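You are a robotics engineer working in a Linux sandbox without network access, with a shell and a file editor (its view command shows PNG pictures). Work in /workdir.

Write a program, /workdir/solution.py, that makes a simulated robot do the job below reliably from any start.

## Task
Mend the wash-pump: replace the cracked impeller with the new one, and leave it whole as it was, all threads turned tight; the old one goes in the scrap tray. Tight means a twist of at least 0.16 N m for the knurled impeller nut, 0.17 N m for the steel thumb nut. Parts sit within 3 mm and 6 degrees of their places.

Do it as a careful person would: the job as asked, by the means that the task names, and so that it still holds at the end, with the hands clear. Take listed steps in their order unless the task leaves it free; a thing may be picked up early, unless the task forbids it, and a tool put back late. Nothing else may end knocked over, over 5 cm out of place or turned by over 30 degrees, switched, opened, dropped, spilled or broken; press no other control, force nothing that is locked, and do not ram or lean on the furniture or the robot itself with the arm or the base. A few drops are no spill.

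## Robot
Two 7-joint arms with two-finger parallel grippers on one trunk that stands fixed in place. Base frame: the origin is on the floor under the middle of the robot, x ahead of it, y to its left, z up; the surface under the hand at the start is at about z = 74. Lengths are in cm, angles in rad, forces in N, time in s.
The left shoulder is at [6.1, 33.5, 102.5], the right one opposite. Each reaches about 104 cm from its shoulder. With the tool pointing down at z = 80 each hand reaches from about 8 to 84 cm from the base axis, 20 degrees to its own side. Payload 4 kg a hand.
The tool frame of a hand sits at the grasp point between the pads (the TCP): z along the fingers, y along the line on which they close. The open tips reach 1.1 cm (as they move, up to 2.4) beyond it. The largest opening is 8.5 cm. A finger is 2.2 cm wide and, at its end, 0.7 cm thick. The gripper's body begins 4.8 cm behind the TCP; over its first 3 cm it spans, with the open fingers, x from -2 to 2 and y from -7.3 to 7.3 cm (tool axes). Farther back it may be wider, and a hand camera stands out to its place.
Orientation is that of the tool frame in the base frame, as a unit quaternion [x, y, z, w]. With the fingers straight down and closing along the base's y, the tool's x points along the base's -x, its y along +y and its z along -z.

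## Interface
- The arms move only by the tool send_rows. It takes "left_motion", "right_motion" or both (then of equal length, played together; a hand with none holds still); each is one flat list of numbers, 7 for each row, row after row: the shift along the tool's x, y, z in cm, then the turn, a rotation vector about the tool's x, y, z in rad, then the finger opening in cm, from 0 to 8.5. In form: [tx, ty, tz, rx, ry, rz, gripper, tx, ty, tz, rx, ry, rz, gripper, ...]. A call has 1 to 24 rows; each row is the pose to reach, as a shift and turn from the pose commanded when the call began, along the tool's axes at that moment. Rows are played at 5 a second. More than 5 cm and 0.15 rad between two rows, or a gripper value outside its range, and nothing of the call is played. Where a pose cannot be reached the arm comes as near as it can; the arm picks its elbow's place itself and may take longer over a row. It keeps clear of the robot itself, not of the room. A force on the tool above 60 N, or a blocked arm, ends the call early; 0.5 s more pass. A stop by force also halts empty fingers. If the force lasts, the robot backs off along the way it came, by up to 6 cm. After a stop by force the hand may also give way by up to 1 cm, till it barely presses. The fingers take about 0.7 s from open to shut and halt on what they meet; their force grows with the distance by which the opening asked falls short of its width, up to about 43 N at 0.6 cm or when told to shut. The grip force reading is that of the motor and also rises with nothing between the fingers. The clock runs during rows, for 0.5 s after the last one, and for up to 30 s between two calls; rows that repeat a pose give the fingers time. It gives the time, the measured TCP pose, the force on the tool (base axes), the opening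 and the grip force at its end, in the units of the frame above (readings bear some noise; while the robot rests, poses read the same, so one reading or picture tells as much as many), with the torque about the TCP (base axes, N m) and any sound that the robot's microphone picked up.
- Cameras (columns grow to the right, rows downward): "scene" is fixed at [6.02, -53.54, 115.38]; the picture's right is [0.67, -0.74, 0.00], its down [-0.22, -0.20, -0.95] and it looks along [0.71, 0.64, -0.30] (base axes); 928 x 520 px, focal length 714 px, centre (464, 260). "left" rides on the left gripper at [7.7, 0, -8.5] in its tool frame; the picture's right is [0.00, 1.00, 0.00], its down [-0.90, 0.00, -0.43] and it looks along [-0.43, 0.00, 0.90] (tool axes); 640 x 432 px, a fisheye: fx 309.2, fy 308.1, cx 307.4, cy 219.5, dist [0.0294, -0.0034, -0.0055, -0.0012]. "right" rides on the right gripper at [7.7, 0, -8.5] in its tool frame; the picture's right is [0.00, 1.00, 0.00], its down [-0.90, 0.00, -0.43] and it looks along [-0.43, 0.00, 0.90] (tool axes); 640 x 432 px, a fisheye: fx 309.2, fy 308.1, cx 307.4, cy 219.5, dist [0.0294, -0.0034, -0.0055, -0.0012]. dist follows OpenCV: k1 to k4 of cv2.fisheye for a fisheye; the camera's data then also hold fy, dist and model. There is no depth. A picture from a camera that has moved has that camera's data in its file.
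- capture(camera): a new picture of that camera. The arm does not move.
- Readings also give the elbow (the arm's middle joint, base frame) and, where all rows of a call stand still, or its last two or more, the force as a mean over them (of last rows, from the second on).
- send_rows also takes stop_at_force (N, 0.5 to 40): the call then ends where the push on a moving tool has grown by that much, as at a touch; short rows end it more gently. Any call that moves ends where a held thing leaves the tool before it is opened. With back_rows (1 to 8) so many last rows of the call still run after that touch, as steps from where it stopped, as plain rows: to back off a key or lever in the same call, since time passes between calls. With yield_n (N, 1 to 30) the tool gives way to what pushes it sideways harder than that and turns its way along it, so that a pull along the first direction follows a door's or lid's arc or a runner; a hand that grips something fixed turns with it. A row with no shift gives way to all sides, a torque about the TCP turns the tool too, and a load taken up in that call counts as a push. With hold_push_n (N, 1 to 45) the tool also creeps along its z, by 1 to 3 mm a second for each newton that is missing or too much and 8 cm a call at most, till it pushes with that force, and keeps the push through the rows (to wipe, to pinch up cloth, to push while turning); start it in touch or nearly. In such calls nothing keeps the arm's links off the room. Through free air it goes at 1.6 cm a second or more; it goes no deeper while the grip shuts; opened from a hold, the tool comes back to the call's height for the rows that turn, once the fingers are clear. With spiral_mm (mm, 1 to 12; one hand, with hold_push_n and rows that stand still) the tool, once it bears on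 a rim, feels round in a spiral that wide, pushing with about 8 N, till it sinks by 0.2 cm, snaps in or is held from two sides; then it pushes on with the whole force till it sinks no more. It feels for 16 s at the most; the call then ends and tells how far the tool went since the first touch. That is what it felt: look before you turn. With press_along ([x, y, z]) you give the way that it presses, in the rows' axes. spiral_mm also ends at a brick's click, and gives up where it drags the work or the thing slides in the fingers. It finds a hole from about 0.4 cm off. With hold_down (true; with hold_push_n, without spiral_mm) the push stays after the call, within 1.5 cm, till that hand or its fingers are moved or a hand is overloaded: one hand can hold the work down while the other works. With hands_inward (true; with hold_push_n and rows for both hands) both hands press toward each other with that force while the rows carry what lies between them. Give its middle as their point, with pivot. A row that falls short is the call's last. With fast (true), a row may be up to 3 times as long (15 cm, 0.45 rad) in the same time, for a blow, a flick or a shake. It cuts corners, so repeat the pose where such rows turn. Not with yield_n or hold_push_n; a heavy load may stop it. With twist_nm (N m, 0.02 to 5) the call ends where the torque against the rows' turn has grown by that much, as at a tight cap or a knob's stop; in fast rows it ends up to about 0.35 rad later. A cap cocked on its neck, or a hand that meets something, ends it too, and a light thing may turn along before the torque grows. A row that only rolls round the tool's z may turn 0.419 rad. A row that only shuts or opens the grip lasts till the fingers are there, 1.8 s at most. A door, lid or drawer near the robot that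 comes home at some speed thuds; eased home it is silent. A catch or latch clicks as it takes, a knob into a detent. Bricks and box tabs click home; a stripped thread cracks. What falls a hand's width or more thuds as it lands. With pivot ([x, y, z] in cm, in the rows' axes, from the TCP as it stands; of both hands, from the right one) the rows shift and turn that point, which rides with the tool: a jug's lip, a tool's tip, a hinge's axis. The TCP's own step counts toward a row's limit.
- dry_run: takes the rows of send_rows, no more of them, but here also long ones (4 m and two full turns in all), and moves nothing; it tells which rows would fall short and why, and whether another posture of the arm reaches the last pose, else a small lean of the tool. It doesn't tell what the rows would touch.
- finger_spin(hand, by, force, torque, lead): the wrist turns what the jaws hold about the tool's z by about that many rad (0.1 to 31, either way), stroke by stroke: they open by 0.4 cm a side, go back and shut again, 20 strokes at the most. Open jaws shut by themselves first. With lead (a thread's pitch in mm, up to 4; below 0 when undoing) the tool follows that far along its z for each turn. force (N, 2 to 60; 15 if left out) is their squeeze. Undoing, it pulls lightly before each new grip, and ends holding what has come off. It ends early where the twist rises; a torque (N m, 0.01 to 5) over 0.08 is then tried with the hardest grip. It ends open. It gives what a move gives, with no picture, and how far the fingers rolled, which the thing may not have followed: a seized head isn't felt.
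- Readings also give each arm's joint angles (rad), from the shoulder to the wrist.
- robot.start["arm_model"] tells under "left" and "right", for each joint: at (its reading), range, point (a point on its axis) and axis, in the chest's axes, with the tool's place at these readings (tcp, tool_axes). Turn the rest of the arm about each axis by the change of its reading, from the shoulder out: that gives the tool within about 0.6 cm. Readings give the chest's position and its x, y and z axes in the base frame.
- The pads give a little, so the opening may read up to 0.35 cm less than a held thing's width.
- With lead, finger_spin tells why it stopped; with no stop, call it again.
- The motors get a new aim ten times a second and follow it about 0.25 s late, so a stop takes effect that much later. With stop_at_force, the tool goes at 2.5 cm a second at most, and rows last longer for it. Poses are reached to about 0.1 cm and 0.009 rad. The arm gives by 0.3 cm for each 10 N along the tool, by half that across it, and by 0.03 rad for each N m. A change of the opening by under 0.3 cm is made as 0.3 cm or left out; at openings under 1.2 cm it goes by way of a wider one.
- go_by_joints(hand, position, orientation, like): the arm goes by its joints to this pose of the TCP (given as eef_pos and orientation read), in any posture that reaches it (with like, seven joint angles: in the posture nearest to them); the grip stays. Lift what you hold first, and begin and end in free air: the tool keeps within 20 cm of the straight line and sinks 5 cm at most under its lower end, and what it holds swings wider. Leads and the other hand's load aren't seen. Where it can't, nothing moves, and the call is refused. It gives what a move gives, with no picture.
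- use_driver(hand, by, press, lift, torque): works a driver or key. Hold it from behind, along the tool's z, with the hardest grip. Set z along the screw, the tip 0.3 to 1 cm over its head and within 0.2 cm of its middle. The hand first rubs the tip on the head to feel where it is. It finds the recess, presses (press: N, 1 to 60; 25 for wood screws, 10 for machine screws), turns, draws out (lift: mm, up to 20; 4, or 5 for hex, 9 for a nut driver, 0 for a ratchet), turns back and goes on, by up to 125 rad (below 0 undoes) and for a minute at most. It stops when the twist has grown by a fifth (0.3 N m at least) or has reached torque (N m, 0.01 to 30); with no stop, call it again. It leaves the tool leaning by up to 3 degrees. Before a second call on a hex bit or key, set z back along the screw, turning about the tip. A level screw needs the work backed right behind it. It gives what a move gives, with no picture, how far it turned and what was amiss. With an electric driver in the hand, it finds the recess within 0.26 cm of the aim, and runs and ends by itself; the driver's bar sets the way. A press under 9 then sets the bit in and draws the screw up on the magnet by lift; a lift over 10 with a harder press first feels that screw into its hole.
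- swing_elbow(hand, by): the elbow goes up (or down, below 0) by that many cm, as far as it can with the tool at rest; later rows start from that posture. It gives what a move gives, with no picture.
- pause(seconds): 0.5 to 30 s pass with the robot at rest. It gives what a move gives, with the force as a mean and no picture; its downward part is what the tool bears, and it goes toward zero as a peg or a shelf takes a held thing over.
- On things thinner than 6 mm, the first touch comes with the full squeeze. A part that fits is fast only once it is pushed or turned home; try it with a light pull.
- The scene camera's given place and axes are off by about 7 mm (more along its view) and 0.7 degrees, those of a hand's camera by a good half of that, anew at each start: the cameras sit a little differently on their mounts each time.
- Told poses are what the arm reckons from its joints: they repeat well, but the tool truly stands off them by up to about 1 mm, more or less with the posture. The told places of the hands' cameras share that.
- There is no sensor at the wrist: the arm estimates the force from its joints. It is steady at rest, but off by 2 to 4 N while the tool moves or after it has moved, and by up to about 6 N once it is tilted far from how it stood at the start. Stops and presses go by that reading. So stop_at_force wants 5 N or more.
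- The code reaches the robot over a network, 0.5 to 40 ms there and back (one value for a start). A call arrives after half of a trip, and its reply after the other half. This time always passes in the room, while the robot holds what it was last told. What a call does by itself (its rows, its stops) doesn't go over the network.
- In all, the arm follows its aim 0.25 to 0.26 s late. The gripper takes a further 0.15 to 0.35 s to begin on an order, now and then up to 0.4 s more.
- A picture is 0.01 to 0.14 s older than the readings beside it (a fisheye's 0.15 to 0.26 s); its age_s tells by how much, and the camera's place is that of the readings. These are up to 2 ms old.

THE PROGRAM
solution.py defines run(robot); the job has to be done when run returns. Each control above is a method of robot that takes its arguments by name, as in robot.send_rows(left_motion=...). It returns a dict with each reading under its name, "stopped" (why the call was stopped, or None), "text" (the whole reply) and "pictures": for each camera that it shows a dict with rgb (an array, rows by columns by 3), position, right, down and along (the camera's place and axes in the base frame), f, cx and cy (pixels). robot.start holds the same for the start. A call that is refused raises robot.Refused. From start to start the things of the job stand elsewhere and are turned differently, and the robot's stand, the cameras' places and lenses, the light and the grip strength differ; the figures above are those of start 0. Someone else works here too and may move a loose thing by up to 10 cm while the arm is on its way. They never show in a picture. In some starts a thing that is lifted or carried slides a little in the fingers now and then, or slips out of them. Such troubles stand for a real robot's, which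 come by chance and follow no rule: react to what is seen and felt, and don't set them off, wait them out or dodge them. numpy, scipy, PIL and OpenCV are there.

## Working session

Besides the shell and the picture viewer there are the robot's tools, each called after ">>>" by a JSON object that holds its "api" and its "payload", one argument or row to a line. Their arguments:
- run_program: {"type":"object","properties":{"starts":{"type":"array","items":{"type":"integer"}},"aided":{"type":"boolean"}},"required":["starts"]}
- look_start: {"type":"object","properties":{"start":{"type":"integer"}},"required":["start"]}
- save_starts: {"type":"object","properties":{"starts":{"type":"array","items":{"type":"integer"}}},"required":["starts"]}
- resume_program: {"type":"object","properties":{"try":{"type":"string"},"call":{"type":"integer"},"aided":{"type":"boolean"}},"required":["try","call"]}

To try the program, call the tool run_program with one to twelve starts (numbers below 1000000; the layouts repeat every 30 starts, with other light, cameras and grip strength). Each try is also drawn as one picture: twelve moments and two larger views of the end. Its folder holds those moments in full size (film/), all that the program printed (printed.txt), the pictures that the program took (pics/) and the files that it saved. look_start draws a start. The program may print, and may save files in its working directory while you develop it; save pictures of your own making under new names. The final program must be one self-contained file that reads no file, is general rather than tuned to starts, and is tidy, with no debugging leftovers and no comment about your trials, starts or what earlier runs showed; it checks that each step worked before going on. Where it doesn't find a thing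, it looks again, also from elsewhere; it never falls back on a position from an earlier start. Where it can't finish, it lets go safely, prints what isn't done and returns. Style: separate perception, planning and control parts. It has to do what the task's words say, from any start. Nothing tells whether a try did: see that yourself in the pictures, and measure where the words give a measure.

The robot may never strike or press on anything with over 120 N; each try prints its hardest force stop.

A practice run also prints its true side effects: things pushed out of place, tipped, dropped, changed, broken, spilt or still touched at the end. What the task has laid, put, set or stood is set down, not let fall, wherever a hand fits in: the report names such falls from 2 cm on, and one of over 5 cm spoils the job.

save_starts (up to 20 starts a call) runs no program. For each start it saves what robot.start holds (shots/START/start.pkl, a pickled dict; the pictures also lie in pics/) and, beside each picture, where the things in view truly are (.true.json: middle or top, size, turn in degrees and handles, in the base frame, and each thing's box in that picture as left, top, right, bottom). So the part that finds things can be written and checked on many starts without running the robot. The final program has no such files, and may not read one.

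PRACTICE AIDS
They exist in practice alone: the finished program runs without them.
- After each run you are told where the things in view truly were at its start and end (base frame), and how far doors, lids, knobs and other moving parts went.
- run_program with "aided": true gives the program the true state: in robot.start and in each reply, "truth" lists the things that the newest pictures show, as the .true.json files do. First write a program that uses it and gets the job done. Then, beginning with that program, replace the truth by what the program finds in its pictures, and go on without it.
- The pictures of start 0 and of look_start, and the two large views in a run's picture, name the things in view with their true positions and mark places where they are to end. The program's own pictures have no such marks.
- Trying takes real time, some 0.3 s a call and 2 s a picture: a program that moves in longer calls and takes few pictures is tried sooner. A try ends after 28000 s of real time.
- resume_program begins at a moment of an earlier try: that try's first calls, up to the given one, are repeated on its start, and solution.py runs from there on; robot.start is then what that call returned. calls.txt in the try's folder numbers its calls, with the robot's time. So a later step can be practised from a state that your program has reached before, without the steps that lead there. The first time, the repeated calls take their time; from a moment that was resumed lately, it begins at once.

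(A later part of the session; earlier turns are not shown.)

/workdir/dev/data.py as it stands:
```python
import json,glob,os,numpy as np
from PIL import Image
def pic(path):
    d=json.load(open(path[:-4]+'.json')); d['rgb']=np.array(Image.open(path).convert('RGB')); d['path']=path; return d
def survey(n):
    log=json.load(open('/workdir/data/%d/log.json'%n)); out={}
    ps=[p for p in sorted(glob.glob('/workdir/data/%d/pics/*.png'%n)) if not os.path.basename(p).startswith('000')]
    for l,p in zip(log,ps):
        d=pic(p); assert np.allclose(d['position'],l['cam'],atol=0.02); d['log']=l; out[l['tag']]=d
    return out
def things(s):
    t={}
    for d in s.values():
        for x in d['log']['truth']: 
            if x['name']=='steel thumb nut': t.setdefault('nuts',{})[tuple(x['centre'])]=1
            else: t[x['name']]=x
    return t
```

```bash
cd /workdir; cat src/p7_scout.py src/p8_job.py
```

```text
# ----------------------------------------------------------------------------
# Looking: taking the camera to where it shows what is needed
# ----------------------------------------------------------------------------

# Places high over the table (x, y), each with the wrist's roll from its middle.
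STATIONS = [(56, -32, 2.7), (56, -2, 2.4), (58, 8, 0.7), (62, -18, 1.1), (62, -8, -0.6), (64, -38, -0.2)]


class Scout:
    """Keeps the bench's knowledge up to date with the hand camera."""

    def __init__(self, hand):
        self.hand = hand
        self.arm = hand.arm
        self.bench = hand.bench
        self.views = []             # the latest ones from round the pump

    def look_from(self, point, roll):
        point = drawn_in(point, lambda place: Stance(0.0).reaches(place) and self.bench.room_to_turn(place))
        self.hand.travel(point, Stance(middle_yaw(point) + roll), None if self.hand.part else WIDE_OPEN)
        return self.arm.look()

    def overviews(self):
        for x, y, roll in STATIONS:
            yield self.look_from(np.array([x, y, TABLE + 32]), roll)

    def look_round(self, centre):
        """Four views of a place, from all sides."""
        point = drawn_in(at_height(centre, TABLE + 23), lambda place: flat_distance(place, SHOULDER) < 65)
        rolls = np.array([2.3, 0.8, -0.7, -2.2]) * (1 if self.arm.stance.yaw > middle_yaw(point) else -1)
        return [self.look_from(point - UP * 0.7 * index, roll) for index, roll in enumerate(rolls)]

    def seek_pump(self):
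        """Finds the pump roughly, from high up. Returns the views that it took."""
        bench, views, pose = self.bench, [], None
        for view in self.overviews():
            views.append(view)
            pose = pose or find_pump(view, bench.pump_shape(), self.arm.position + [10, 0, 0], 24, bench.cover.fitted)
            if pose is not None and len(views) > 1:
                bench.pump = resting(pose)
                return views
        raise Failure("the pump is not to be seen")

    def study_pump(self):
        """Finds the pump exactly, and with it how the camera sits on the hand."""
        bench = self.bench
        for _ in range(4):
            centre = bench.pump.origin
            self.views = self.look_round(centre)
            if not self.fit_pump():
                self.seek_pump()
            elif flat_distance(bench.pump.origin, centre) < 3.0:
                return
        raise Failure("the pump cannot be made out")

    def fit_pump(self):
        bench, mount = self.bench, self.arm.mount
        shape, known = bench.pump_shape(), mount.error
        sightings = (find_pump(view, shape, bench.pump.origin, 14, bench.cover.fitted) for view in self.views)
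        for guess in filter(None, chain([bench.pump], sightings)):
            pose, score = calibrate_on(self.views, shape, guess)
            if score > PUMP_KEPT:
                bench.pump = pose
                return True
            mount.error = known
        return False

    def survey(self):
        """Finds the pump, the tray and the free table top."""
        bench = self.bench
        views = self.seek_pump()
        self.study_pump()
        views += self.views
        self.seek_tray(views)
        bench.table = TableMap(views, bench.pump.origin, [(bench.pump.origin, 13.0), (bench.tray.origin, 10.0)])
        self.views = views

    def seek_tray(self, views):
        for view in chain(views, self.overviews()):
            pose = find_tray(view)
            if pose is not None:
                self.bench.tray = pose
                return
        raise Failure("the scrap tray is not to be seen")

    def track_tray(self):
        """Updates the tray's pose from where the hand is. Tells whether it stood about where it was thought to."""
        bench, view = self.bench, self.arm.look()
        pose, score = fit_shape([view], tray_shape(), bench.tray, TURNING, reaches=(12, 8, 5, 3, 2))
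        if score < TRAY_KEPT:
            self.seek_tray([view])
            return False
        moved = flat_distance(pose.origin, bench.tray.origin)
        bench.tray = pose
        return moved < 1.0

    def sees_in_tray(self, part):
        _, score = spot_part(self.arm.look(), part.kind, part.pose, 4.0, lambda _, place: self.bench.in_tray(place))
        return score > SEAT_SURE

    def track_pump(self, view):
        """Updates the pump's pose from a close view. Tells whether it stood about where it was thought to."""
        bench, hand = self.bench, self.hand
        shape = bench.pump_shape()
        if hand.part is not None:
            held = hand.load.within(bench.pump)
            shape.add(hand.part.kind.shape, held.origin, held.yaw, edges=False)
        pose, score = fit_shape([view], shape, bench.pump, TURNING)
        if score < PUMP_KEPT:
            self.study_pump()
            return False
        moved = flat_distance(pose.origin, bench.pump.origin)
        bench.pump = pose
        return moved < 0.5

    def hover_at_seat(self, part, choose_stance):
        """Brings the open hand over a part on the pump. Returns the stance that it has there."""
        for _ in range(4):
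            seat = self.bench.seat_of(part)
            stance = choose_stance(seat)
            self.hand.travel(grasp_point(seat, part.kind, stance) + UP * HOVER, stance, part.kind.gap)
            if self.track_pump(self.arm.look()):
                return stance
        raise Mishap("the pump is not where it was")

    def sees_standing(self, part):
        """Updates a loose part's pose from where the hand is. Tells whether it stands where it was thought to."""
        pose, score = fit_shape([self.arm.look()], part.kind.shape, part.pose, part_freedom(part.kind))
        if score < PART_SURE:
            self.search(part, part.pose)
            return False
        moved = flat_distance(pose.origin, part.pose.origin)
        part.pose = pose
        return moved < 0.6

    def hover_over(self, part):
        """Brings the open hand over a loose part. Returns the stance that it has there."""
        for _ in range(4):
            stance = self.bench.choose_stance(part, part.pose, self.arm.stance.yaw)
            self.hand.travel(grasp_point(part.pose, part.kind, stance) + UP * HOVER, stance, part.kind.gap)
            if self.sees_standing(part):
                return stance
            if part.fitted:
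                break
        raise Mishap("it is not where it was")

    def sees_slide(self, view):
        """Whether the view shows the held part off its place in the fingers."""
        kind, expected = self.hand.part.kind, self.hand.load
        pose, score = fit_shape([view], kind.shape, expected, part_freedom(kind), reaches=(8, 5, 3, 2, 2))
        return score > PART_SURE and flat_distance(pose.origin, expected.origin) > 0.2

    def sees_on_pump(self, part, views):
        seat = self.bench.seat_of(part)
        pose, score = fit_shape(views, part.kind.shape, seat, ON_SEAT, reaches=(3, 2, 2))
        return score > SEAT_SURE and np.linalg.norm(pose.origin - seat.origin) < 0.3

    def confirm_on_pump(self, part):
        view = self.arm.look()
        if not (self.track_pump(view) and self.sees_on_pump(part, [view])):
            self.search(part, self.bench.seat_of(part))
            if not part.fitted:
                raise Mishap("it is not on its seat")

    def find_on_table(self, part, views, last, radius):
        last = Pose.upright(at_height(last.origin, TABLE), last.yaw)
        part.pose = find_part(views, part.kind, last, radius, partial(self.bench.could_stand, part))
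        return part.pose is not None

    def search(self, part, last):
        """Finds a part that is not at its last pose: back on the pump, close by, or anywhere on the table."""
        part.pose, part.fitted = None, False
        if flat_distance(last.origin, self.bench.pump.origin) < PUMP_RADIUS:
            self.study_pump()
            if self.sees_on_pump(part, self.views):
                part.fitted = True
                return
        if self.find_on_table(part, self.look_round(last.origin), last, 18.0):
            return
        if not self.find_on_table(part, list(self.overviews()), last, 45.0):
            raise Failure(f"the {part.name} is not to be found")

    def find_new_impeller(self):
        """It may stay unseen as long as the pump is not level, for then it can lie under it."""
        spare, pump = self.bench.new_impeller, self.bench.pump
        if not self.find_on_table(spare, self.views, pump, 34.0) and pump.level:
            if not self.find_on_table(spare, list(self.overviews()), pump, 45.0):
                raise Failure("the new impeller is not to be seen")


# ----------------------------------------------------------------------------
# The job
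# ----------------------------------------------------------------------------

ATTEMPTS = 6
MOST_STROKES = 12
ELBOW_DROP = 12.0
REST_PLACE = np.array([46.0, -32.0, TABLE + 38])
IDLE_PLACE = np.array([42.0, 36.0, TABLE + 38])
FEELING = [np.zeros(3)] + [0.13 * heading(angle) for angle in np.radians([0, 180, 90, 270])]


class Mechanic:
    """Takes the pump apart, changes the impeller and puts the pump together again."""

    def __init__(self, robot):
        self.bench = Bench()
        self.idle_arm = Arm(robot, "left")
        self.arm = Arm(robot, "right")
        self.hand = Hand(self.arm, self.bench)
        self.scout = Scout(self.hand)
        self.whole_pump = Part(PUMP, np.zeros(3), fitted=False)
        self.home = None            # where the pump stood at first

    def steps(self):
        bench = self.bench
        inner = [bench.new_impeller, bench.collar, bench.impeller_nut, bench.ring, bench.cover]
        return [("look over the table", self.look_over_table, None),
                ("make room for the work", self.make_room, self.whole_pump),
                *((f"take off the {part.name}", self.take_off, part) for part in bench.kept),
                ("put the cracked impeller in the scrap tray", self.scrap, bench.old_impeller),
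                *((f"fit the {part.name}", self.fit, part) for part in inner + bench.thumb_nuts),
                ("put the pump back in its place", self.put_pump_back, self.whole_pump),
                ("look over the finished pump", self.inspect, None)]

    def persist(self, action, part):
        """Does one step, and after a mishap does it again."""
        for attempt in range(ATTEMPTS):
            try:
                if attempt:
                    self.recover(part)
                return action(part) if part else action()
            except Mishap as mishap:
                reason = f"{part.name}: {mishap}" if part else str(mishap)
                print(f"Trying again ({reason}).")
        raise Failure(reason)

    def recover(self, part):
        """Gets the part out of the hand and finds out where it is."""
        hand = self.hand
        if part is self.whole_pump and hand.part in (None, part):
            if hand.holding:
                hand.unburden()
            hand.back_off()
            self.scout.study_pump()
            return
        held = hand.part
        if hand.holding and not held.fitted:
            self.park(held)
            return
        last = hand.load if held else None
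        hand.back_off()
        if held is not None:
            self.scout.search(held, last)

    # The pump as a whole

    def look_over_table(self):
        idle = self.idle_arm
        idle.move(IDLE_PLACE, Stance(idle.stance.yaw + wrap(-0.5 - idle.stance.yaw)))
        self.arm.unwind(REST_PLACE, 2.6)
        self.scout.survey()
        self.home = self.bench.pump

    def make_room(self, pump):
        """Sets the pump level and within easy reach, with the new impeller clear of it and a berth for each part."""
        bench, spare = self.bench, self.bench.new_impeller
        for _ in range(5):
            self.scout.find_new_impeller()
            if bench.pump_stands_well():
                bench.berths = bench.lay_out(bench.pump)
                return
            place = bench.choose_work_place()
            if place is None and not bench.pump.level:
                place = bench.choose_side_place()
            if place is not None:
                self.carry_pump(pump, place)
                continue
            berth = bench.choose_spare_berth() if bench.pump.level else None
            if berth is None:
                break
            self.take(spare)
            self.put_down(spare, berth)
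            self.scout.study_pump()
        raise Failure("there is no room to work")

    def carry_pump(self, pump, place):
        """Lifts the pump by its inlet pipe, with the elbow swung out to spare the shoulder, and sets it down."""
        bench, hand, arm = self.bench, self.hand, self.arm
        stance = bench.pump_stance(place)
        upright = Stance(stance.yaw).toward(stance, 0.4 / stance.slant)
        hand.travel(grasp_point(bench.pump, PUMP, stance) + UP * HOVER, upright, PUMP.gap)
        if not self.scout.track_pump(arm.look()):
            raise Mishap("it is not where it was")
        start = bench.pump
        arm.swing_elbow(-ELBOW_DROP)
        arm.move(grasp_point(start, PUMP, stance) + UP * HOVER, stance)
        hand.descend_on(pump, start, stance)
        hand.close_on(pump, Pose.upright(start.to_world(UP * PIPE_TOP) - UP * PIPE_TOP, start.yaw))
        under = bench.highest_along(start.origin, place, PUMP_RADIUS + 0.5, pump=False)
        hand.heave(max(under, TABLE if start.level else TABLE + IMPELLER.height) + 1.0)
        turn = np.clip(wrap(self.home.yaw - start.yaw), -0.2, 0.2)
        arm.move(arm.position + at_height(place - hand.load.origin, 0.0), arm.stance.turned(turn), step=1.2)
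        bench.pump = Pose.upright(place, start.yaw + turn)
        hand.unburden()
        hand.back_off()
        arm.move(arm.position, upright.turned(turn))
        arm.swing_elbow(3 * ELBOW_DROP)
        self.scout.study_pump()

    def put_pump_back(self, pump):
        home = at_height(self.home.to_world(UP * 6.0), TABLE)
        for _ in range(3):
            now = self.bench.pump
            if flat_distance(now.origin, home) < 2.5 and abs(wrap(now.yaw - self.home.yaw)) < 0.3:
                return
            self.carry_pump(pump, home)
        raise Failure("the pump does not stay in its place")

    def inspect(self):
        self.scout.study_pump()
        for part in [self.bench.cover, *self.bench.thumb_nuts]:
            if not self.scout.sees_on_pump(part, self.scout.views):
                raise Failure(f"the {part.name} is not seen on its seat")

    # Single parts

    def take(self, part):
        """Gets the part into the hand, clear of the pump or the table."""
        bench, hand = self.bench, self.hand
        if part.fitted and part.kind.pitch:
            self.unscrew(part)
        elif part.fitted:
            stance = self.scout.hover_at_seat(part, lambda seat: bench.choose_stance(part, seat, self.arm.stance.yaw))
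            hand.descend_on(part, bench.seat_of(part), stance)
            hand.close_on(part, bench.seat_of(part))
        else:
            stance = self.scout.hover_over(part)
            hand.descend_on(part, part.pose, stance)
            hand.close_on(part, part.pose)
        self.lift_off(part)

    def lift_off(self, part):
        self.hand.lift(PIN_TOP + 0.6 - part.place[2] if part.fitted else 0.9)
        part.fitted, part.pose = False, None

    def put_down(self, part, place):
        hand = self.hand
        lying = Pose.upright(place, hand.load.yaw)
        stance = self.bench.choose_stance(part, lying, self.arm.stance.yaw)
        hand.bring(place + UP * 1.2, self.arm.stance.turned(stance.yaw - self.arm.stance.yaw))
        if hand.lower_onto(TABLE) > 0.8:
            self.arm.shift(UP * HOVER)
            self.bench.spoilt.append((place, part.kind.radius + 4.0))
            raise Mishap("something lies on its berth")
        part.pose = Pose.upright(at_height(hand.load.origin, TABLE), hand.load.yaw)
        hand.back_off()
        self.scout.sees_standing(part)

    def park(self, part):
        self.put_down(part, self.bench.berth_for(part))

    def take_off(self, part):
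        if part.fitted:
            self.take(part)
            self.park(part)

    def scrap(self, part):
        bench, hand = self.bench, self.hand
        self.take(part)
        for _ in range(3):
            spot, stance = bench.scrap_stance(hand.grip, self.arm.stance.yaw)
            hand.bring(spot + UP * HOVER, stance)
            if self.scout.track_tray():
                break
        else:
            raise Mishap("the tray is not where it was")
        if hand.lower_onto(TABLE + TRAY_FLOOR) > 1.0:
            self.arm.shift(UP * HOVER)
            raise Mishap("it does not get down into the tray")
        part.pose = Pose.upright(at_height(hand.load.origin, TABLE + TRAY_FLOOR))
        hand.back_off()
        if not self.scout.sees_in_tray(part):
            print("NOT SEEN IN TRAY")

    def fit(self, part):
        if not part.fitted:
            self.take(part)
            self.set_on_pump(part)
        if part.kind.pitch:
            self.screw_down(part)
        self.hand.back_off()
        self.scout.confirm_on_pump(part)

    def set_on_pump(self, part):
        """Lowers the held part onto its seat, or a nut onto the start of its thread."""
        bench, hand = self.bench, self.hand
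        part.turns = THREAD_TURNS
        for _ in range(3):
            stance = bench.fitting_stance(part, hand.load, self.arm.stance)
            hand.bring(at_height(bench.seat_of(part).origin, TABLE + PIN_TOP + 1.2), stance)
            view = self.arm.look()
            if self.scout.sees_slide(view):
                raise Mishap("it has slid in the fingers")
            if self.scout.track_pump(view):
                break
        else:
            raise Mishap("the pump is not where it was")
        seat = bench.seat_of(part).origin
        stance = bench.fitting_stance(part, hand.load, self.arm.stance)
        for offset in FEELING:
            hand.bring(at_height(seat + offset, TABLE + PIN_TOP + 0.4), stance)
            if hand.lower_onto(seat[2]) < 0.2:
                part.fitted = True
                return
            self.arm.shift(UP * (TABLE + PIN_TOP + 0.4 - hand.load.origin[2]), step=0.5)
        raise Mishap("it does not go on")

    # Nuts

    def reach_round(self, nut, way):
        stance = self.scout.hover_at_seat(nut, lambda seat: stroke_start(seat.origin, way))
        self.hand.descend_on(nut, self.bench.seat_of(nut), stance)

    def regrip(self, nut, way, centred):
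        """Gets ready for another stroke, with a new look if the hand was off the nut's axis."""
        if centred:
            self.hand.let_go()
            self.hand.wind_back(nut, way)
        else:
            self.hand.back_off()
            self.reach_round(nut, way)

    def unscrew(self, nut):
        hand = self.hand
        self.reach_round(nut, -1)
        for stroke in range(MOST_STROKES):
            hand.close_on(nut, self.bench.seat_of(nut), None if stroke else HARD_SQUEEZE)
            centred = hand.turn_nut(-1)
            if nut.turns > THREAD_TURNS + 0.05 and hand.pulls_free():
                return
            self.regrip(nut, -1, centred)
        raise Mishap("it does not come off its thread")

    def screw_down(self, nut):
        """Runs the nut down its thread, then turns on with a hard grip till the pads slip on it."""
        hand = self.hand
        if hand.part is None:
            self.reach_round(nut, 1)
        for stroke in range(MOST_STROKES):
            if hand.part is None:
                hand.close_on(nut, self.bench.seat_of(nut), HARD_SQUEEZE if nut.turns < 0.2 else None)
            centred = hand.turn_nut(1)
            if stroke == 2 and hand.pulls_free():
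                nut.turns = THREAD_TURNS
                self.lift_off(nut)
                raise Mishap("it does not take its thread")
            if nut.turns < -1.3:
                hand.let_go()
                twist = hand.measure_twist(nut)
                print(f"The {nut.name} takes a twist of {twist:.2f} N m.")
                if twist > nut.kind.tight + 0.03:
                    nut.turns = 0.0
                    return
            self.regrip(nut, 1, centred)
        raise Failure(f"the {nut.name} does not get tight")

    def withdraw(self):
        """Sets down what is still held and takes the hand out of the way."""
        if self.hand.part is not None:
            self.recover(self.hand.part)
        self.hand.travel(REST_PLACE, Stance(-1.0))


def run(robot):
    mechanic = Mechanic(robot)
    steps = mechanic.steps()
    try:
        while steps:
            mechanic.persist(*steps[0][1:])
            steps.pop(0)
        print("The pump is mended.")
    except (Failure, robot.Refused) as reason:
        print(f"Stopped: {reason}.")
        print("Not done:", "; ".join(name for name, _, _ in steps) + ".")
    try:
        mechanic.withdraw()
    except (Mishap, Failure, robot.Refused) as reason:
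        print(f"The hand could not be taken clear: {reason}.")
```

```bash
cd /workdir; cat src/p3_vision.py src/p4_find.py
```

```text
# ----------------------------------------------------------------------------
# Perception: pictures, and fitting a known shape to their edges
# ----------------------------------------------------------------------------

class Mount:
    """How far the hand camera sits off its told place: shift and turn in its own axes."""

    SPREAD = np.array([0.4, 0.4, 0.4, 0.008, 0.008, 0.008])

    def __init__(self):
        self.error = np.zeros(6)


class View:
    """One picture of the hand camera."""

    def __init__(self, picture, opening, mount):
        self.mount = mount
        self.told = Pose(picture["position"], Rotation.from_matrix(
            np.array([picture["right"], picture["down"], picture["along"]]).T).as_matrix())
        self.focal = np.float32([picture["f"], picture["fy"]])
        self.centre = np.float32([picture["cx"], picture["cy"]])
        self.distortion = np.float32([*picture["dist"][::-1], 1.0])
        self.rgb = cv2.GaussianBlur(np.asarray(picture["rgb"], np.float32) / 255, (0, 0), 0.7)
        lab = cv2.cvtColor(self.rgb, cv2.COLOR_RGB2Lab) * np.float32([1, 1.5, 1.5])
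        self.slope_u = cv2.Sobel(lab, -1, 1, 0, scale=1 / 8)
        self.slope_v = cv2.Sobel(lab, -1, 0, 1, scale=1 / 8)
        self.clear = self._clear_of_fingers(opening)

    @cached_property
    def grain(self):
        """Which way the edges run around each pixel, as the doubled angle of their normal."""
        uu, vv, uv = ((a * b).sum(2) for a, b in ((self.slope_u,) * 2, (self.slope_v,) * 2,
                                                 (self.slope_u, self.slope_v)))
        field = np.dstack([uu - vv, 2 * uv]) * (self.clear / (uu + vv + 16))[..., None]
        return cv2.GaussianBlur(field, (0, 0), 1.2)

    def lens(self, rays):
        off_axis = np.hypot(rays[..., 0], rays[..., 1]) + 1e-9
        angle = np.minimum(np.arctan2(off_axis, rays[..., 2]), 1.5)
        bent = angle * np.polyval(self.distortion, angle ** 2)
        return rays[..., :2] * (bent / off_axis)[..., None] * self.focal + self.centre

    def _clear_of_fingers(self, opening):
        """Mask of the pixels that show the room."""
        mask = np.zeros(self.rgb.shape[:2], np.uint8)
        cv2.circle(mask, tuple(int(c) for c in self.centre), 335, 1, -1)
        mask[:3] = mask[-35:] = mask[:, :3] = mask[:, -3:] = 0
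        inner, tip = opening / 2 - 0.35, finger_reach(opening) + 0.3
        for side in (-1, 1):
            for outline in ([(inner, tip), (inner + 1.5, tip), (inner + 2.0, -1.5), (inner, -1.5)],
                            [(inner, 0.0), (inner + 3.2, 0.0), (7.8, -4.5), (min(inner, 1.5), -4.5)]):
                corners = np.array([(x, side * y, z) for y, z in outline for x in (-2.0, 1.5)])
                pixels = self.lens((corners - CAMERA_PLACE) @ CAMERA_AXES)
                cv2.fillConvexPoly(mask, cv2.convexHull(pixels.astype(np.int32)), 0)
        return mask.astype(np.float32)

    def camera(self, error=None):
        error = self.mount.error if error is None else error
        return Pose(self.told.to_world(error[:3]), self.told.axes @ rotation(error[3:]))

    def project(self, points, error=None):
        return self.lens(self.camera(error).to_own(points))

    @staticmethod
    def sample(image, pixels):
        """The image's values at a 2-D array of pixel places."""
        return cv2.remap(image, pixels.astype(np.float32), None, cv2.INTER_LINEAR)

    def shows(self, pixels):
        return self.sample(self.clear, pixels) > 0.99

    def nearest_edges(self, pixels, normals, reach):
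        """Offset along each normal to the likeliest edge, and that edge's strength (0 to 1)."""
        offsets = np.arange(-reach - 1.0, reach + 1.25, 0.5)
        places = pixels[:, None] + offsets[None, :, None] * normals[:, None]
        du, dv = self.sample(self.slope_u, places), self.sample(self.slope_v, places)
        nu, nv = normals[:, 0, None, None], normals[:, 1, None, None]
        across = ((du * nu + dv * nv) ** 2).sum(2)
        along = ((du * nv - dv * nu) ** 2).sum(2)
        slope = np.sqrt(np.maximum(across - along, 0))
        before, here, after = slope[:, :-2], slope[:, 1:-1], slope[:, 2:]
        strength = np.where((here > before) & (here >= after), here ** 2 / (here ** 2 + 9.0), 0)
        best = np.argmax(strength * here ** 0.25 * np.exp(-(offsets[1:-1] / reach) ** 2), axis=1)
        rows = np.arange(len(pixels))
        a, b, c = before[rows, best], here[rows, best], after[rows, best]
        between = np.clip(0.25 * (c - a) / np.maximum(2 * b - a - c, 1e-6), -0.25, 0.25)
        return offsets[1:-1][best] + between, strength[rows, best]


class Match:
    """A shape's visible edge points in one view, each paired with the picture's nearest edge."""

    def __init__(self, view, shape, pose, reach):
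        self.view = view
        points, tangents = shape.seen_from(pose.to_own(view.camera().origin))
        pixels = view.project(pose.to_world(points))
        run = view.project(pose.to_world(points + 0.02 * tangents)) - pixels
        normals = run[:, ::-1] * [1, -1] / (np.linalg.norm(run, axis=1, keepdims=True) + 1e-9)
        shown = view.shows(pixels[None])[0]
        self.points, self.pixels, self.normals = points[shown], pixels[shown], normals[shown]
        self.offsets = self.strength = np.zeros(0)
        if shown.any():
            self.offsets, self.strength = view.nearest_edges(self.pixels, self.normals, reach)

    def weights(self, scale):
        return self.strength / (1 + (self.offsets / scale) ** 2) ** 2

    def shift(self, pose, error=None):
        """How far the points move along their normals with another pose or mount."""
        moved = self.view.project(pose.to_world(self.points), error)
        return ((moved - self.pixels) * self.normals).sum(1)


ON_TABLE = np.array([3.0, 3.0, 0.0, 0.0, 0.0, 0.0])
TURNING = np.array([3.0, 3.0, 0.0, 0.0, 0.0, 0.3])
TIPPING = np.array([3.0, 3.0, 0.0, 0.2, 0.2, 0.3])
ON_SEAT = np.array([0.05, 0.05, 0.3, 0.0, 0.0, 0.0])
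FREE = np.array([3.0, 3.0, 1.0, 0.2, 0.2, 0.3])


def fit_shape(views, shape, pose, freedom, reaches=(8, 5, 3, 2, 2), calibrate=False):
    """Moves pose (within freedom) till the shape's edges lie on those of the views.

    With calibrate the camera's mount is estimated too. Returns the pose and the
    share of the visible outline that the pictures confirm.
    """
    mount = views[0].mount
    spread = np.concatenate([freedom, Mount.SPREAD * calibrate])
    free = np.flatnonzero(spread)
    for reach in reaches:
        normal = np.diag(1 / spread[free] ** 2)
        right = -np.concatenate([np.zeros(6), mount.error])[free] / spread[free] ** 2
        for view in views:
            match = Match(view, shape, pose, reach)
            probes = np.eye(12)[free] * 1e-3
            slopes = np.array([match.shift(pose.nudged(p[:6]), mount.error + p[6:]) for p in probes]) * 1e3
            weighted = slopes * match.weights(0.6 * reach)
            normal += weighted @ slopes.T
            right += weighted @ match.offsets
        step = np.zeros(12)
        step[free] = np.linalg.solve(normal, right)
        pose = pose.nudged(step[:6])
        mount.error = mount.error + step[6:]
    return pose, agreement(views, shape, pose)


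def agreement(views, shape, pose):
    votes = np.concatenate([Match(view, shape, pose, 2).weights(1.8) for view in views])
    return votes.sum() / max(len(votes), 0.25 * len(views) * shape.size)


def evidence(view, shape, origins, axes, most_points):
    """A quick, lenient score of the shape at each of many origins."""
    typical = Pose(origins.mean(0), axes)
    points, tangents = shape.seen_from(typical.to_own(view.camera().origin))
    pick = np.linspace(0, len(points) - 1, min(most_points, len(points))).astype(int)
    camera = view.camera()
    places = camera.to_own(origins).astype(np.float32)[:, None]
    turn = (axes.T @ camera.axes).astype(np.float32)
    rays = places + points[pick].astype(np.float32) @ turn
    pixels = view.lens(rays)
    run = view.lens(rays + 0.05 * tangents[pick].astype(np.float32) @ turn) - pixels
    du, dv = run[..., 0], run[..., 1]
    grain = view.sample(view.grain, pixels)
    return ((grain[..., 0] * (dv * dv - du * du) - grain[..., 1] * 2 * du * dv) / (du * du + dv * dv + 1e-9)).mean(1)


def likely_places(view, shape, centre, radius, count, axes=np.eye(3), most_points=36):
    """The best few origins for a shape with these axes within radius of centre."""
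    step = max(0.01 * np.linalg.norm(view.camera().origin - centre), radius / 150)
    span = np.arange(-radius, radius + step, step)
    grid = centre + np.stack([*np.meshgrid(span, span, indexing="ij"), np.zeros((len(span),) * 2)], -1)
    score = np.array([evidence(view, shape, row, axes, most_points) for row in grid], np.float32)
    peak = score >= cv2.dilate(score, np.ones((7, 7), np.uint8))
    return grid[peak][np.argsort(-score[peak])[:count]]


def likely_turns(view, shape, place, pivot, tilts, count):
    """The best few poses of a shape that has its point pivot where an upright one at place has it."""
    poses = [Pose(place + pivot - axes @ pivot, axes)
             for axes in (rotation(tilt) @ rotation(UP * yaw)
                          for tilt in tilts for yaw in np.arange(0, 2 * math.pi, 0.1))]
    scores = [evidence(view, shape, pose.origin[None], pose.axes, 250)[0] for pose in poses]
    return [poses[i] for i in np.argsort(scores)[::-1][:count]]


# ----------------------------------------------------------------------------
# Perception: finding the pump, the parts, the tray and the free table top
# ----------------------------------------------------------------------------

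PUMP_SURE = 0.6
PUMP_KEPT = 0.5
PART_SURE = 0.55
SEAT_SURE = 0.44
TRAY_SURE = 0.4
TRAY_KEPT = 0.28
UPRIGHT = [np.zeros(3)]
LEANING = UPRIGHT + [0.12 * heading(angle) for angle in np.radians(range(0, 360, 60))]


def best_fit(view, shape, guesses, freedom):
    fits = [fit_shape([view], shape, guess, freedom) for guess in guesses]
    return max(fits, key=lambda fit: fit[1], default=(None, 0.0))


def find_pump(view, shape, centre, radius, covered):
    """The pump's pose if the view shows it within radius of centre, else None."""
    if covered:
        marks, pivot, tilts, freedom = Shape().add(PIPE_MOUTH, UP * 9.6), UP * PIPE_TOP, LEANING, FREE
    else:
        marks, pivot, tilts, freedom = Shape().circle(7.2, FLANGE_TOP, depth=1.0), UP, UPRIGHT, TURNING
    for place in likely_places(view, marks, at_height(centre, TABLE), radius, 2):
        pose, score = best_fit(view, shape, likely_turns(view, shape, place, pivot, tilts, 3), freedom)
        if score > PUMP_SURE:
            return pose
    return None


def refind(view, shape, pose, freedom):
    """The best fit of a shape that stands within a few centimetres of pose, turned about the same."""
    places = likely_places(view, shape, pose.origin, 3.0, 4, pose.axes, 200)
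    return best_fit(view, shape, [Pose(place, pose.axes) for place in places], freedom)


def calibrate_on(views, shape, pose):
    """Fits the pump and the camera's mount to views from all sides. Returns the pose and its worst score."""
    fits = [(view, *refind(view, shape, pose, FREE)) for view in views]
    sightings = [(view, alone) for view, alone, score in fits if score > PUMP_KEPT]
    if len(sightings) < 2:
        return pose, 0.0
    middles = [alone.to_world(UP * FLANGE_TOP)[:2] for _, alone in sightings]
    rise = np.mean([resting(alone).origin[2] - alone.origin[2] for _, alone in sightings])
    rows = [np.hstack([np.eye(2), -view.told.axes[:2]]) for view, _ in sightings]
    rows += [[0, 0, *views[0].told.axes[2]], 0.05 * np.eye(5)[2:]]
    solution = np.linalg.lstsq(np.vstack(rows), np.concatenate([*middles, [rise, 0, 0, 0]]), rcond=None)[0]
    views[0].mount.error = views[0].mount.error + [*solution[2:], 0, 0, 0]
    pose = sightings[0][1].nudged([*solution[:2] - middles[0], 0, 0, 0, 0])
    for reaches in ((8, 6, 4, 3), (3, 2, 2)):
        pose = fit_shape(views, shape, resting(pose), TIPPING, reaches, calibrate=True)[0]
    pose = fit_shape(views, shape, resting(pose), TURNING, (2, 2), calibrate=True)[0]
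    return pose, min(agreement([view], shape, pose) for view in views)


def resting(pump):
    """The pump's pose with the lowest corner of its base plate on the table."""
    if pump.level:
        return Pose.upright(at_height(pump.origin, TABLE), pump.yaw)
    lowest = min(pump.to_world([*corner, 0.0])[2] for corner in PLATE_CORNERS)
    return Pose(pump.origin + UP * (TABLE - lowest), pump.axes)


def part_freedom(kind):
    return TURNING if kind.marks else ON_TABLE


def spot_part(view, kind, last, radius, possible):
    """The best pose of an upright part within radius of its last pose, and its score."""
    places = likely_places(view, kind.marks or kind.shape, last.origin, radius, 20)
    places = [place for place in places if possible(view, place)][:4]
    if kind.marks:
        guesses = [pose for place in places for pose in likely_turns(view, kind.shape, place, UP, UPRIGHT, 2)]
    else:
        guesses = [Pose.upright(place, last.yaw) for place in places]
    return best_fit(view, kind.shape, guesses, part_freedom(kind))


def find_part(views, kind, last, radius, possible):
    """The pose of an upright part that at least two views agree on, else None.

    A view counts for a place only if possible(view, place) holds.
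    """
    fits = [(None, PART_SURE)]
    for view in views:
        pose, score = spot_part(view, kind, last, radius, possible)
        if score > PART_SURE:
            witnesses = [other for other in views if possible(other, pose.origin)
                         and other.shows(other.project(pose.origin[None, None]))[0, 0]]
            if len(witnesses) > 1:
                fits.append(fit_shape(witnesses, kind.shape, pose, part_freedom(kind)))
    return max(fits, key=lambda fit: fit[1])[0]


CELL = 0.4
GRID = np.stack(np.meshgrid(np.arange(38, 104, CELL), np.arange(-78, 50, CELL), [TABLE], indexing="ij"), -1)[:, :, 0]


def disc(radius):
    return cv2.getStructuringElement(cv2.MORPH_ELLIPSE, (2 * round(radius / CELL) + 1,) * 2)


def cells_near(point, radius):
    return np.linalg.norm(GRID[..., :2] - point[:2], axis=2) < radius


def cell_of(points):
    cells = np.clip(np.round((points[..., :2] - GRID[0, 0, :2]) / CELL).astype(int), 0, np.array(GRID.shape[:2]) - 1)
    return cells[..., 0], cells[..., 1]


def distance_to_box(pose, corner):
    """Per cell, the distance to the level rectangle that has this corner in the pose's frame."""
    return np.linalg.norm(np.maximum(abs(pose.to_own(GRID)[..., :2]) - corner, 0), axis=2)


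def tints(view, height):
    """Per cell of the grid: is it shown, its brightness, and its red over green and green over blue."""
    pixels = view.project(GRID + UP * height)
    light = np.log(view.sample(view.rgb, pixels) + 0.03)
    return view.shows(pixels), light[..., 1], light[..., :2] - light[..., 1:]


def find_tray(view):
    """The red tray's pose if the view shows it, else None."""
    shown, light, tint = tints(view, TRAY_HEIGHT / 2)
    red = shown & (tint[..., 0] - np.maximum(tint[..., 1], 0) > 0.2) & (light + tint[..., 0] > -1.5)
    red = cv2.morphologyEx(red.astype(np.uint8), cv2.MORPH_CLOSE, disc(0.8))
    count, labels, stats, _ = cv2.connectedComponentsWithStats(cv2.morphologyEx(red, cv2.MORPH_OPEN, disc(1.2)))
    guesses = []
    for label in range(1, count):
        if 50 < stats[label, cv2.CC_STAT_AREA] * CELL ** 2 < 220:
            middle, _, angle = cv2.minAreaRect(GRID[labels == label][:, :2].astype(np.float32))
            guesses += [Pose.upright(at_height(middle, TABLE), math.radians(angle + turn)) for turn in (0, 90)]
    pose, score = best_fit(view, tray_shape(), guesses, TURNING)
    return pose if score > TRAY_SURE else None


def bare_wood(view, around):
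    """The cells where the view shows the bare top of the table that the point around lies on."""
    shown, light, tint = tints(view, 0.0)
    sample = shown & cells_near(around, 28) & (GRID[..., 0] > around[0] - 8) & (tint.sum(2) > 0.2)
    if sample.sum() < 500:
        return np.zeros(shown.shape, bool)
    wood = np.median(tint[sample], axis=0)
    depth = tint @ wood / (wood @ wood)
    hue = tint @ [wood[1], -wood[0]] / np.linalg.norm(wood)
    step = cv2.morphologyEx(depth.astype(np.float32), cv2.MORPH_GRADIENT, np.ones((3, 3), np.uint8))
    bare = shown & (abs(depth - 1) < 0.5) & (abs(hue) < 0.12) & (step < 0.2)
    bare &= light > np.median(light[sample]) - 0.9
    count, labels = cv2.connectedComponents(cv2.morphologyEx(bare.astype(np.uint8), cv2.MORPH_OPEN, disc(1.6)))
    return np.isin(labels, [label for label in range(1, count) if (sample & (labels == label)).sum() > 300])


class TableMap:
    """Per cell, how far the table's edge and the nearest foreign thing are."""

    def __init__(self, views, around, known):
        """known lists (place, radius) of the job's own things, which are no clutter."""
        votes = np.sum([bare_wood(view, around) for view in views], axis=0)
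        chances = np.sum([view.shows(view.project(GRID)) for view in views], axis=0)
        cells = np.argwhere((votes >= 2) & (votes > 0.5 * chances))[:, ::-1]
        top = np.zeros(votes.shape, np.uint8)
        cv2.fillConvexPoly(top, cv2.convexHull(np.vstack([cells, cells + [0, len(top)]]).astype(np.int32)), 1)
        explained = np.any([votes > 0] + [cells_near(place, radius) for place, radius in known], axis=0)
        clutter = cv2.morphologyEx(top * ~explained, cv2.MORPH_OPEN, disc(3.2))
        self.to_edge = cv2.distanceTransform(top, cv2.DIST_L2, 5) * CELL
        self.to_clutter = np.minimum(cv2.distanceTransform(1 - clutter, cv2.DIST_L2, 5) * CELL, 99)
        self.clutter = GRID[::5, ::5][clutter[::5, ::5] > 0]
```

```bash
cd /workdir; cat dev/trace.py dev/build.sh dev/ed.py dev/st.py dev/lib.py; ls dev runs
```

```text
# ---- development only ----
import os, pickle, time, json, functools
_T0 = time.time(); _S = {'calls': 0, 'truth': {}, 't': 0.0, 'pics': 0}
_f = open('trace.txt', 'w'); _r = open('rows.txt', 'w')
def log(*a):
    print('%4d %6.1f' % (_S['calls'], _S['t']), *a, file=_f, flush=True)
def _r2(v, n=2): return '[' + ' '.join('%.*f' % (n, x) for x in v) + ']'
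class _Robot:
    def __init__(s, robot): s._r = robot; s.start = robot.start; s.Refused = robot.Refused
    def __getattr__(s, name):
        def call(**k):
            if _S['t'] > _CONF.get('tmax', 2700) or time.time() - _T0 > _CONF.get('rmax', 7500): raise TimeoutError('dev limit')
            r = getattr(s._r, name)(**k); _S['calls'] += 1
            if name == 'capture':
                _S['pics'] += 1
                log('  pic', _S['pics'])
                if 'truth' in r: _S['truth'] = r['truth']
                return r
            _S['t'] = r['t']; m = k.get('right_motion', [])
            if 'truth' in r: _S['truth'] = r['truth']
            print(_S['calls'], r['t'], name, len(m) // 7, _r2(m[-7:]), k.get('stop_at_force', ''), 'p', r['right_eef_pos'], 'F', r['right_wrist_force'], 'M', r['right_moment'], 'op', r['right_opening'], r['right_grip_force'], 'q', _r2(r['right_joint angles']).replace(' ', ','), (r['stopped'] or '')[:70], ' '.join(l for l in r['text'].split('\n') if 'sound' in l or 'heard' in l or 'short' in l)[:150], file=_r, flush=True)
            return r
        return call
_NAMES = {'steel thumb nut': 'steel thumb nut', 'cover': 'pump cover', 'pump': 'wash pump motor'}
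def _true(part, near):
    name = part.name if 'impeller' in part.name else _NAMES.get(part.kind.name, part.kind.name)
    c = [t for t in _S['truth'] if t.get('name') == name and 'centre' in t]
    if not c: return ''
    t = min(c, key=lambda t: flat_distance(t['centre'], near))
    return 'true %s %d/%d' % (t['centre'], t.get('yaw', 0), t.get('tilt', 0))
def _fmt(x):
    if isinstance(x, Part): return x.name
    if isinstance(x, Pose): return 'P%s %.1f/%.1f' % (_r2(x.origin), math.degrees(x.yaw), math.degrees(x.tilt))
    if isinstance(x, Stance): return 'S(%.2f %.2f)' % (x.yaw, x.slant)
    if isinstance(x, np.ndarray): return _r2(x.ravel()[:6])
    if isinstance(x, (float, np.floating)): return '%.3f' % x
    if isinstance(x, tuple): return ' '.join(map(_fmt, x))
    if isinstance(x, (View, list, dict)) or callable(x): return ''
    return str(x)
def _hook(cls, name, extra=None):
    f = getattr(cls, name)
    def g(self, *a, **k):
        part = self.part if isinstance(self, Hand) else None
        try: out = f(self, *a, **k)
        except Exception as e:
            log('!', name, _fmt(a), repr(e)[:150]); raise
        log(name, _fmt(a), '->', _fmt(out), extra(self, part, *a) if extra else '')
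        return out
    setattr(cls, name, g)
def _hand(h, part, *a):
    part = h.part or part or next((x for x in a if isinstance(x, Part)), None); r = h.arm.reading
    return 'p%s F%s op %s %s %s' % (r['right_eef_pos'], r['right_wrist_force'], r['right_opening'], r['right_grip_force'], ('turns %.2f ' % part.turns if part.kind.pitch else '') + _true(part, h.arm.position) if part else '')
for _n in ('close_on', 'heave', 'unburden', 'lift', 'lower_onto', 'turn_nut', 'pulls_free', 'measure_twist', 'back_off'): _hook(Hand, _n, _hand)
for _n in ('study_pump', 'track_pump'): _hook(Scout, _n, lambda s, *a: _fmt(s.bench.pump) + ' ' + _true(Part(PUMP, [0, 0, 0]), s.bench.pump.origin) + (' mount ' + _r2(s.arm.mount.error, 3) if len(a) == 1 else ''))
for _n in ('sees_standing', 'search', 'sees_on_pump', 'find_on_table'): _hook(Scout, _n, lambda s, _, part, *a: _fmt(part.pose) + ' ' + _true(part, s.arm.position))
for _n in ('seek_tray', 'track_tray'): _hook(Scout, _n, lambda s, *a: _fmt(s.bench.tray))
for _n in ('sees_slide', 'sees_in_tray', 'hover_over', 'hover_at_seat'): _hook(Scout, _n)
for _n in ('swing_elbow', 'unwind'): _hook(Arm, _n, lambda a, *k: '%s %s' % (a.reading['right_elbow'], a.reading['right_joint angles']))
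for _n in ('carry_pump', 'put_down', 'recover'): _hook(Mechanic, _n)
for _n in ('fitting_stance', 'pump_stance', 'scrap_stance'): _hook(Bench, _n)
_fit = fit_shape
def fit_shape(views, shape, pose, freedom, *a, **k):
    out = _fit(views, shape, pose, freedom, *a, **k)
    import sys
    who = sys._getframe(1).f_code.co_name
    if who not in ('<listcomp>', 'best_fit', 'calibrate_on', 'find_part'):
        log('  fit', who, 'score %.2f' % out[1], 'moved', _r2(out[0].origin - pose.origin), '%.1f' % math.degrees(wrap(out[0].yaw - pose.yaw)))
    return out
_cal = calibrate_on
def calibrate_on(*a):
    out = _cal(*a); log('  calibrate', _fmt(out)); return out
_print = print
def _pose(p): return None if p is None else (p.origin, p.axes)
def _unpose(p): return None if p is None else Pose(*p)
def _save(m, index):
    b = m.bench
    pickle.dump(dict(index=index, mount=m.arm.mount.error, asked=m.arm.asked_opening, pump=_pose(b.pump), tray=_pose(b.tray), home=_pose(m.home), table=b.table and vars(b.table),
                     parts=[(p.fitted, p.turns, _pose(p.pose), b.berths.get(p)) for p in b.parts], calls=_S['calls']), open('state_%02d.pkl' % index, 'wb'))
def _load(m, path):
    d = pickle.load(open(path, 'rb')); b = m.bench
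    m.arm.mount.error = d['mount']; m.arm.asked_opening = d['asked']; b.pump = _unpose(d['pump']); b.tray = _unpose(d['tray']); m.home = _unpose(d['home'])
    b.table = TableMap.__new__(TableMap); vars(b.table).update(d['table'])
    for p, (fitted, turns, pose, berth) in zip(b.parts, d['parts']):
        p.fitted, p.turns, p.pose = fitted, turns, _unpose(pose)
        if berth is not None: b.berths[p] = berth
    _S['calls'] = d['calls']
    return d['index']
_CONF = json.load(open('/workdir/dev/conf.json'))
_steps = Mechanic.steps
def _dev_steps(m):
    if _CONF.get('probe'): exec(open(_CONF['probe']).read(), globals())
    steps = _steps(m); first = 0
    if _CONF.get('state') and m.arm.reading['t'] > 1: first = _load(m, _CONF['state'])
    m._index = first; m._names = [s[0] for s in steps]
    return steps[first:_CONF.get('last', 99) + 1]
Mechanic.steps = _dev_steps
_persist = Mechanic.persist
def _dev_persist(m, action, part):
    _save(m, m._index); log('== STEP', m._index, m._names[m._index], '(%d s)' % (time.time() - _T0)); m._index += 1
    return _persist(m, action, part)
Mechanic.persist = _dev_persist
_run = run
def run(robot):
    _S['truth'] = robot.start.get('truth', [])
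    try: _run(_Robot(robot))
    except TimeoutError: print('DEV LIMIT')
    finally: log('== END (%d s)' % (time.time() - _T0))
#!/bin/sh
# build.sh            final program
# build.sh '{json}'   traced program with that configuration
cd /workdir
if [ -z "$1" ]; then cat src/p*.py > solution.py; else echo "$1" > dev/conf.json; cat src/p*.py dev/trace.py > solution.py; fi
python3 -m py_compile solution.py && (python3 -m pyflakes solution.py 2>/dev/null | head); wc -l solution.py
def sub(path,a,b,n=1):
    path='/workdir/src/'+path if '/' not in path else path
    s=open(path).read(); assert s.count(a)==n,(path,a,s.count(a)); open(path,'w').write(s.replace(a,b))
def between(path,start,end,new):
    path='/workdir/src/'+path if '/' not in path else path
    s=open(path).read(); i=s.index(start); j=len(s) if end is None else s.index(end,i); open(path,'w').write(s[:i]+new+s[j:])
import pickle
def load_bench(path):
    d=pickle.load(open(path,'rb')); b=Bench(); U=lambda p: None if p is None else Pose(*p)
    b.pump=U(d['pump']); b.tray=U(d['tray']); b.table=TableMap.__new__(TableMap); vars(b.table).update(d['table'])
    for p,(fitted,turns,pose,berth) in zip(b.parts,d['parts']):
        p.fitted,p.turns,p.pose=fitted,turns,U(pose)
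        if berth is not None: b.berths[p]=berth
    return b
def draw(b,extra=(),paths=(),s=3):
    im=np.zeros(GRID.shape[:2]+(3,),'u1'); im[b.table.to_edge>0]=(150,110,60); im[b.table.to_clutter==0]=(220,220,220); im[~cells_near(SHOULDER,PART_REACH)]//=2
    im=cv2.resize(im,None,fx=s,fy=s,interpolation=cv2.INTER_NEAREST)
    P=lambda p:(int((p[1]-GRID[0,0,1])/CELL*s),int((p[0]-GRID[0,0,0])/CELL*s))
    cv2.polylines(im,[np.array([P(b.pump.to_world([*c,0])) for c in PLATE_CORNERS])],True,(255,255,0)); cv2.circle(im,P(b.pump.origin),int(7.2/CELL*s),(255,255,0))
    for n in b.thumb_nuts: cv2.circle(im,P(b.seat_of(n).origin),3,(255,255,0),-1)
    cv2.polylines(im,[np.array([P(b.tray.to_world([x,y,0])) for x,y in ((6,5),(6,-5),(-6,-5),(-6,5))])],True,(255,0,0))
    for p in b.parts:
        if p.pose is not None: cv2.circle(im,P(p.pose.origin),int(p.kind.radius/CELL*s),(255,255,255))
        elif p in b.berths: cv2.circle(im,P(b.berths[p]),int(p.kind.radius/CELL*s),(0,255,255))
    for e in extra: cv2.circle(im,P(e),4,(0,255,0),-1)
    for w in paths:
        for q in w: cv2.circle(im,P(q),2,(int(np.clip((q[2]-76)*20,0,255)),255-int(np.clip((q[2]-76)*20,0,255)),255),-1)
    return np.ascontiguousarray(im[::-1,::-1][int(12/CELL*s):-int(10/CELL*s),int(20/CELL*s):-int(14/CELL*s)])
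import sys,glob,time,math
sys.path.insert(0,'/workdir/dev')
from data import *
import cv2
for f in sorted(glob.glob('/workdir/src/p[0-5]*.py')): exec(compile(open(f).read(),f,'exec'))
def overlay(view,items,scale=3,crop=None,mask=True,rad=None):
    im=(view.rgb*255).astype('u1').copy()
    if mask: im[view.clear<0.5]=(im[view.clear<0.5]*0.6+[0,0,80]).astype('u1')
    im=cv2.resize(im,None,fx=scale,fy=scale,interpolation=cv2.INTER_CUBIC); allp=[]
    for shape,pose in items:
        m=Match(view,shape,pose,2); w=m.weights(1.8); allp+=list(m.pixels)
        for p,x in zip(m.pixels,w):
            cv2.circle(im,tuple(int(round(c)) for c in (p+0.5)*scale-0.5),1,(0,255,0) if x>0.4 else (255,0,255),-1)
    if rad and allp:
        a=np.array(allp); c=((a.min(0)+a.max(0))/2).astype(int); c=np.clip(c,rad,[640-rad,432-rad]); crop=(c[0]-rad,c[1]-rad,c[0]+rad,c[1]+rad)
    if crop: im=im[crop[1]*scale:crop[3]*scale,crop[0]*scale:crop[2]*scale]
    return im
def sheet(ims,cols,out='/workdir/my/a.png',labels=None):
    h=max(i.shape[0] for i in ims); w=max(i.shape[1] for i in ims); W=np.zeros((h*((len(ims)+cols-1)//cols),w*cols,3),'u1')
    for k,i in enumerate(ims):
        i=np.ascontiguousarray(i if i.ndim==3 else np.dstack([i]*3))
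        if labels: cv2.putText(i,str(labels[k]),(3,14),0,0.5,(255,255,0),1)
        W[k//cols*h:k//cols*h+i.shape[0],k%cols*w:k%cols*w+i.shape[1]]=i
    Image.fromarray(W).save(out)
def true_pump(s):
    t=things(s); n=np.array(list(t['nuts']))[:3]; c=n.mean(0); z=np.cross(n[1]-n[0],n[2]-n[0]); z/=np.linalg.norm(z)*np.sign(z[2])
    x=c-n[0]; x-=z*(x@z); x/=np.linalg.norm(x)
    want=heading(math.radians(t['pump cover']['yaw']+270))
    x=max([(c-k)/np.linalg.norm(c-k) for k in n],key=lambda v:v@want); x-=z*(x@z); x/=np.linalg.norm(x)
    return Pose(c-10.9*z,np.array([x,np.cross(z,x),z]).T)
class Frozen:
    """keeps sample counts the same while sizes are varied"""
    def __init__(s): s.rec=[]; s.play=None
    def __call__(s,x,*a):
        if s.play is None: s.rec.append(_round(x)); return s.rec[-1]
        return s.play.pop(0)
_round=round
def bundle(build,G,keys,sets,reaches,sig=0.3,verbose=True):
    """sets: list of dict(views,pose,freedom,cal)"""
    global round
    for reach in reaches:
        fr=Frozen(); round=fr; base=build(G); var=[]
        for k in keys:
            fr.play=list(fr.rec); var.append(build({**G,k:G[k]+1e-3}))
        round=_round
        K=len(keys); N=np.eye(K)/sig**2; b=np.zeros(K); back=[]
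        for S in sets:
            m=S['views'][0].mount; spread=np.concatenate([S['freedom'],Mount.SPREAD*S['cal']]); free=np.flatnonzero(spread); F=len(free)
            A=np.zeros((F+K,F+K)); r=np.zeros(F+K); A[:F,:F]=np.diag(1/spread[free]**2); r[:F]=-np.concatenate([np.zeros(6),m.error])[free]/spread[free]**2
            for v in S['views']:
                pose=S['pose']; eye=pose.to_own(v.camera().origin); M=Match(v,base,pose,reach)
                if not len(M.points): continue
                o=base.outline(eye); idx=np.flatnonzero(~base.hidden(o,eye)); idx=idx[v.shows(v.project(pose.to_world(o[idx]))[None])[0]]
                J=[M.shift(pose.nudged(p[:6]),m.error+p[6:])*1e3 for p in np.eye(12)[free]*1e-3]
                for sh in var:
                    d=sh.outline(eye)[idx]-o[idx]; d[np.abs(d).max(1)>0.01]=0
                    J.append(((v.project(pose.to_world(o[idx]+d))-M.pixels)*M.normals).sum(1)*1e3)
                J=np.array(J); W=J*M.weights(0.6*reach); A+=W@J.T; r+=W@M.offsets
            Ai=np.linalg.inv(A[:F,:F]); N+=A[F:,F:]-A[F:,:F]@Ai@A[:F,F:]; b+=r[F:]-A[F:,:F]@Ai@r[:F]; back.append((Ai,A[:F,F:],r[:F],free))
        dg=np.linalg.solve(N,b) if K else np.zeros(0)
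        for k,d in zip(keys,dg): G[k]+=d
        for S,(Ai,B,r,free) in zip(sets,back):
            st=np.zeros(12); st[free]=Ai@(r-B@dg); S['pose']=S['pose'].nudged(st[:6]); m=S['views'][0].mount; m.error=m.error+st[6:]
    if verbose: print({k:_round(float(G[k]),3) for k in keys})
FLAT=[n for n in range(30) if n not in (0,3,6,7,8,18,19,20,22,27,29)]
def runviews(run,calls,mount=None):
    """views of a traced run by call number"""
    mount=mount or Mount(); op={}
    for l in open('/workdir/runs/%s/rows.txt'%run):
        w=l.split(); op[int(w[0])]=float(w[w.index('op')+1])
    ps=sorted((p for p in glob.glob('/workdir/runs/%s/pics/*_right.png'%run) if not os.path.basename(p).startswith('000')),key=lambda p:int(os.path.basename(p).split('_')[0]))
    cs=[int(l.split()[0]) for l in open('/workdir/runs/%s/trace.txt'%run) if ' pic ' in l]
    return [View(pic(ps[cs.index(c)]),op[c-1],mount) for c in calls]
def piccalls(run): return [int(l.split()[0]) for l in open('/workdir/runs/%s/trace.txt'%run) if ' pic ' in l]
def crop(v,c=(307,300),r=80,s=2):
    c=np.clip(np.round(c).astype(int),r,[640-r,432-r])
    im=(v.rgb*255).astype('u1')[c[1]-r:c[1]+r,c[0]-r:c[0]+r]; return cv2.resize(im,None,fx=s,fy=s,interpolation=cv2.INTER_CUBIC)
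def runmount(run):
    l=[l for l in open('/workdir/runs/%s/trace.txt'%run) if ' mount ' in l][-1]; m=Mount(); m.error=np.array([float(x) for x in l.split(' mount ')[1].strip('[] \n').split()]); return m
dev:
G.json
base.py
build.sh
conf.json
data.py
e1.py
e2.py
e3.py
e4.py
e5.py
e6.py
e7.py
ed.py
lib.py
q_drop.py
q_lift.py
q_twist.py
s1.py
st.py
t_cal.py
t_cal2.py
t_cam.py
t_find.py
t_geo.py
t_map.py
t_ortho.py
t_parts.py
t_parts2.py
t_plan.py
t_rep.py
t_seat.py
t_torque.py
t_yaw.py
trace.py

runs:
003_start2
004_start2
005_start2
005_start4
006_start0
006_start1
006_start18
006_start22
006_start27
006_start8
007_start1
008_start1
009_start1
010_start0
010_start1
010_start10
010_start11
010_start2
010_start3
010_start4
010_start5
010_start6
010_start7
010_start8
010_start9
011_start12
011_start13
011_start14
011_start15
011_start16
011_start17
011_start18
011_start19
011_start20
011_start21
011_start22
011_start23
012_start24
012_start25
012_start26
012_start27
012_start28
012_start29
013_start1
013_start2
013_start3
014_start13
014_start19
015_start0
015_start13
015_start19
015_start27
016_start1
016_start19
016_start5
016_start9
017_start0
017_start13
017_start16
017_start2
017_start25
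017_start26
017_start28
017_start3
017_start4
017_start6
017_start7
017_start8
018_start3
019_start38
021_start3
```

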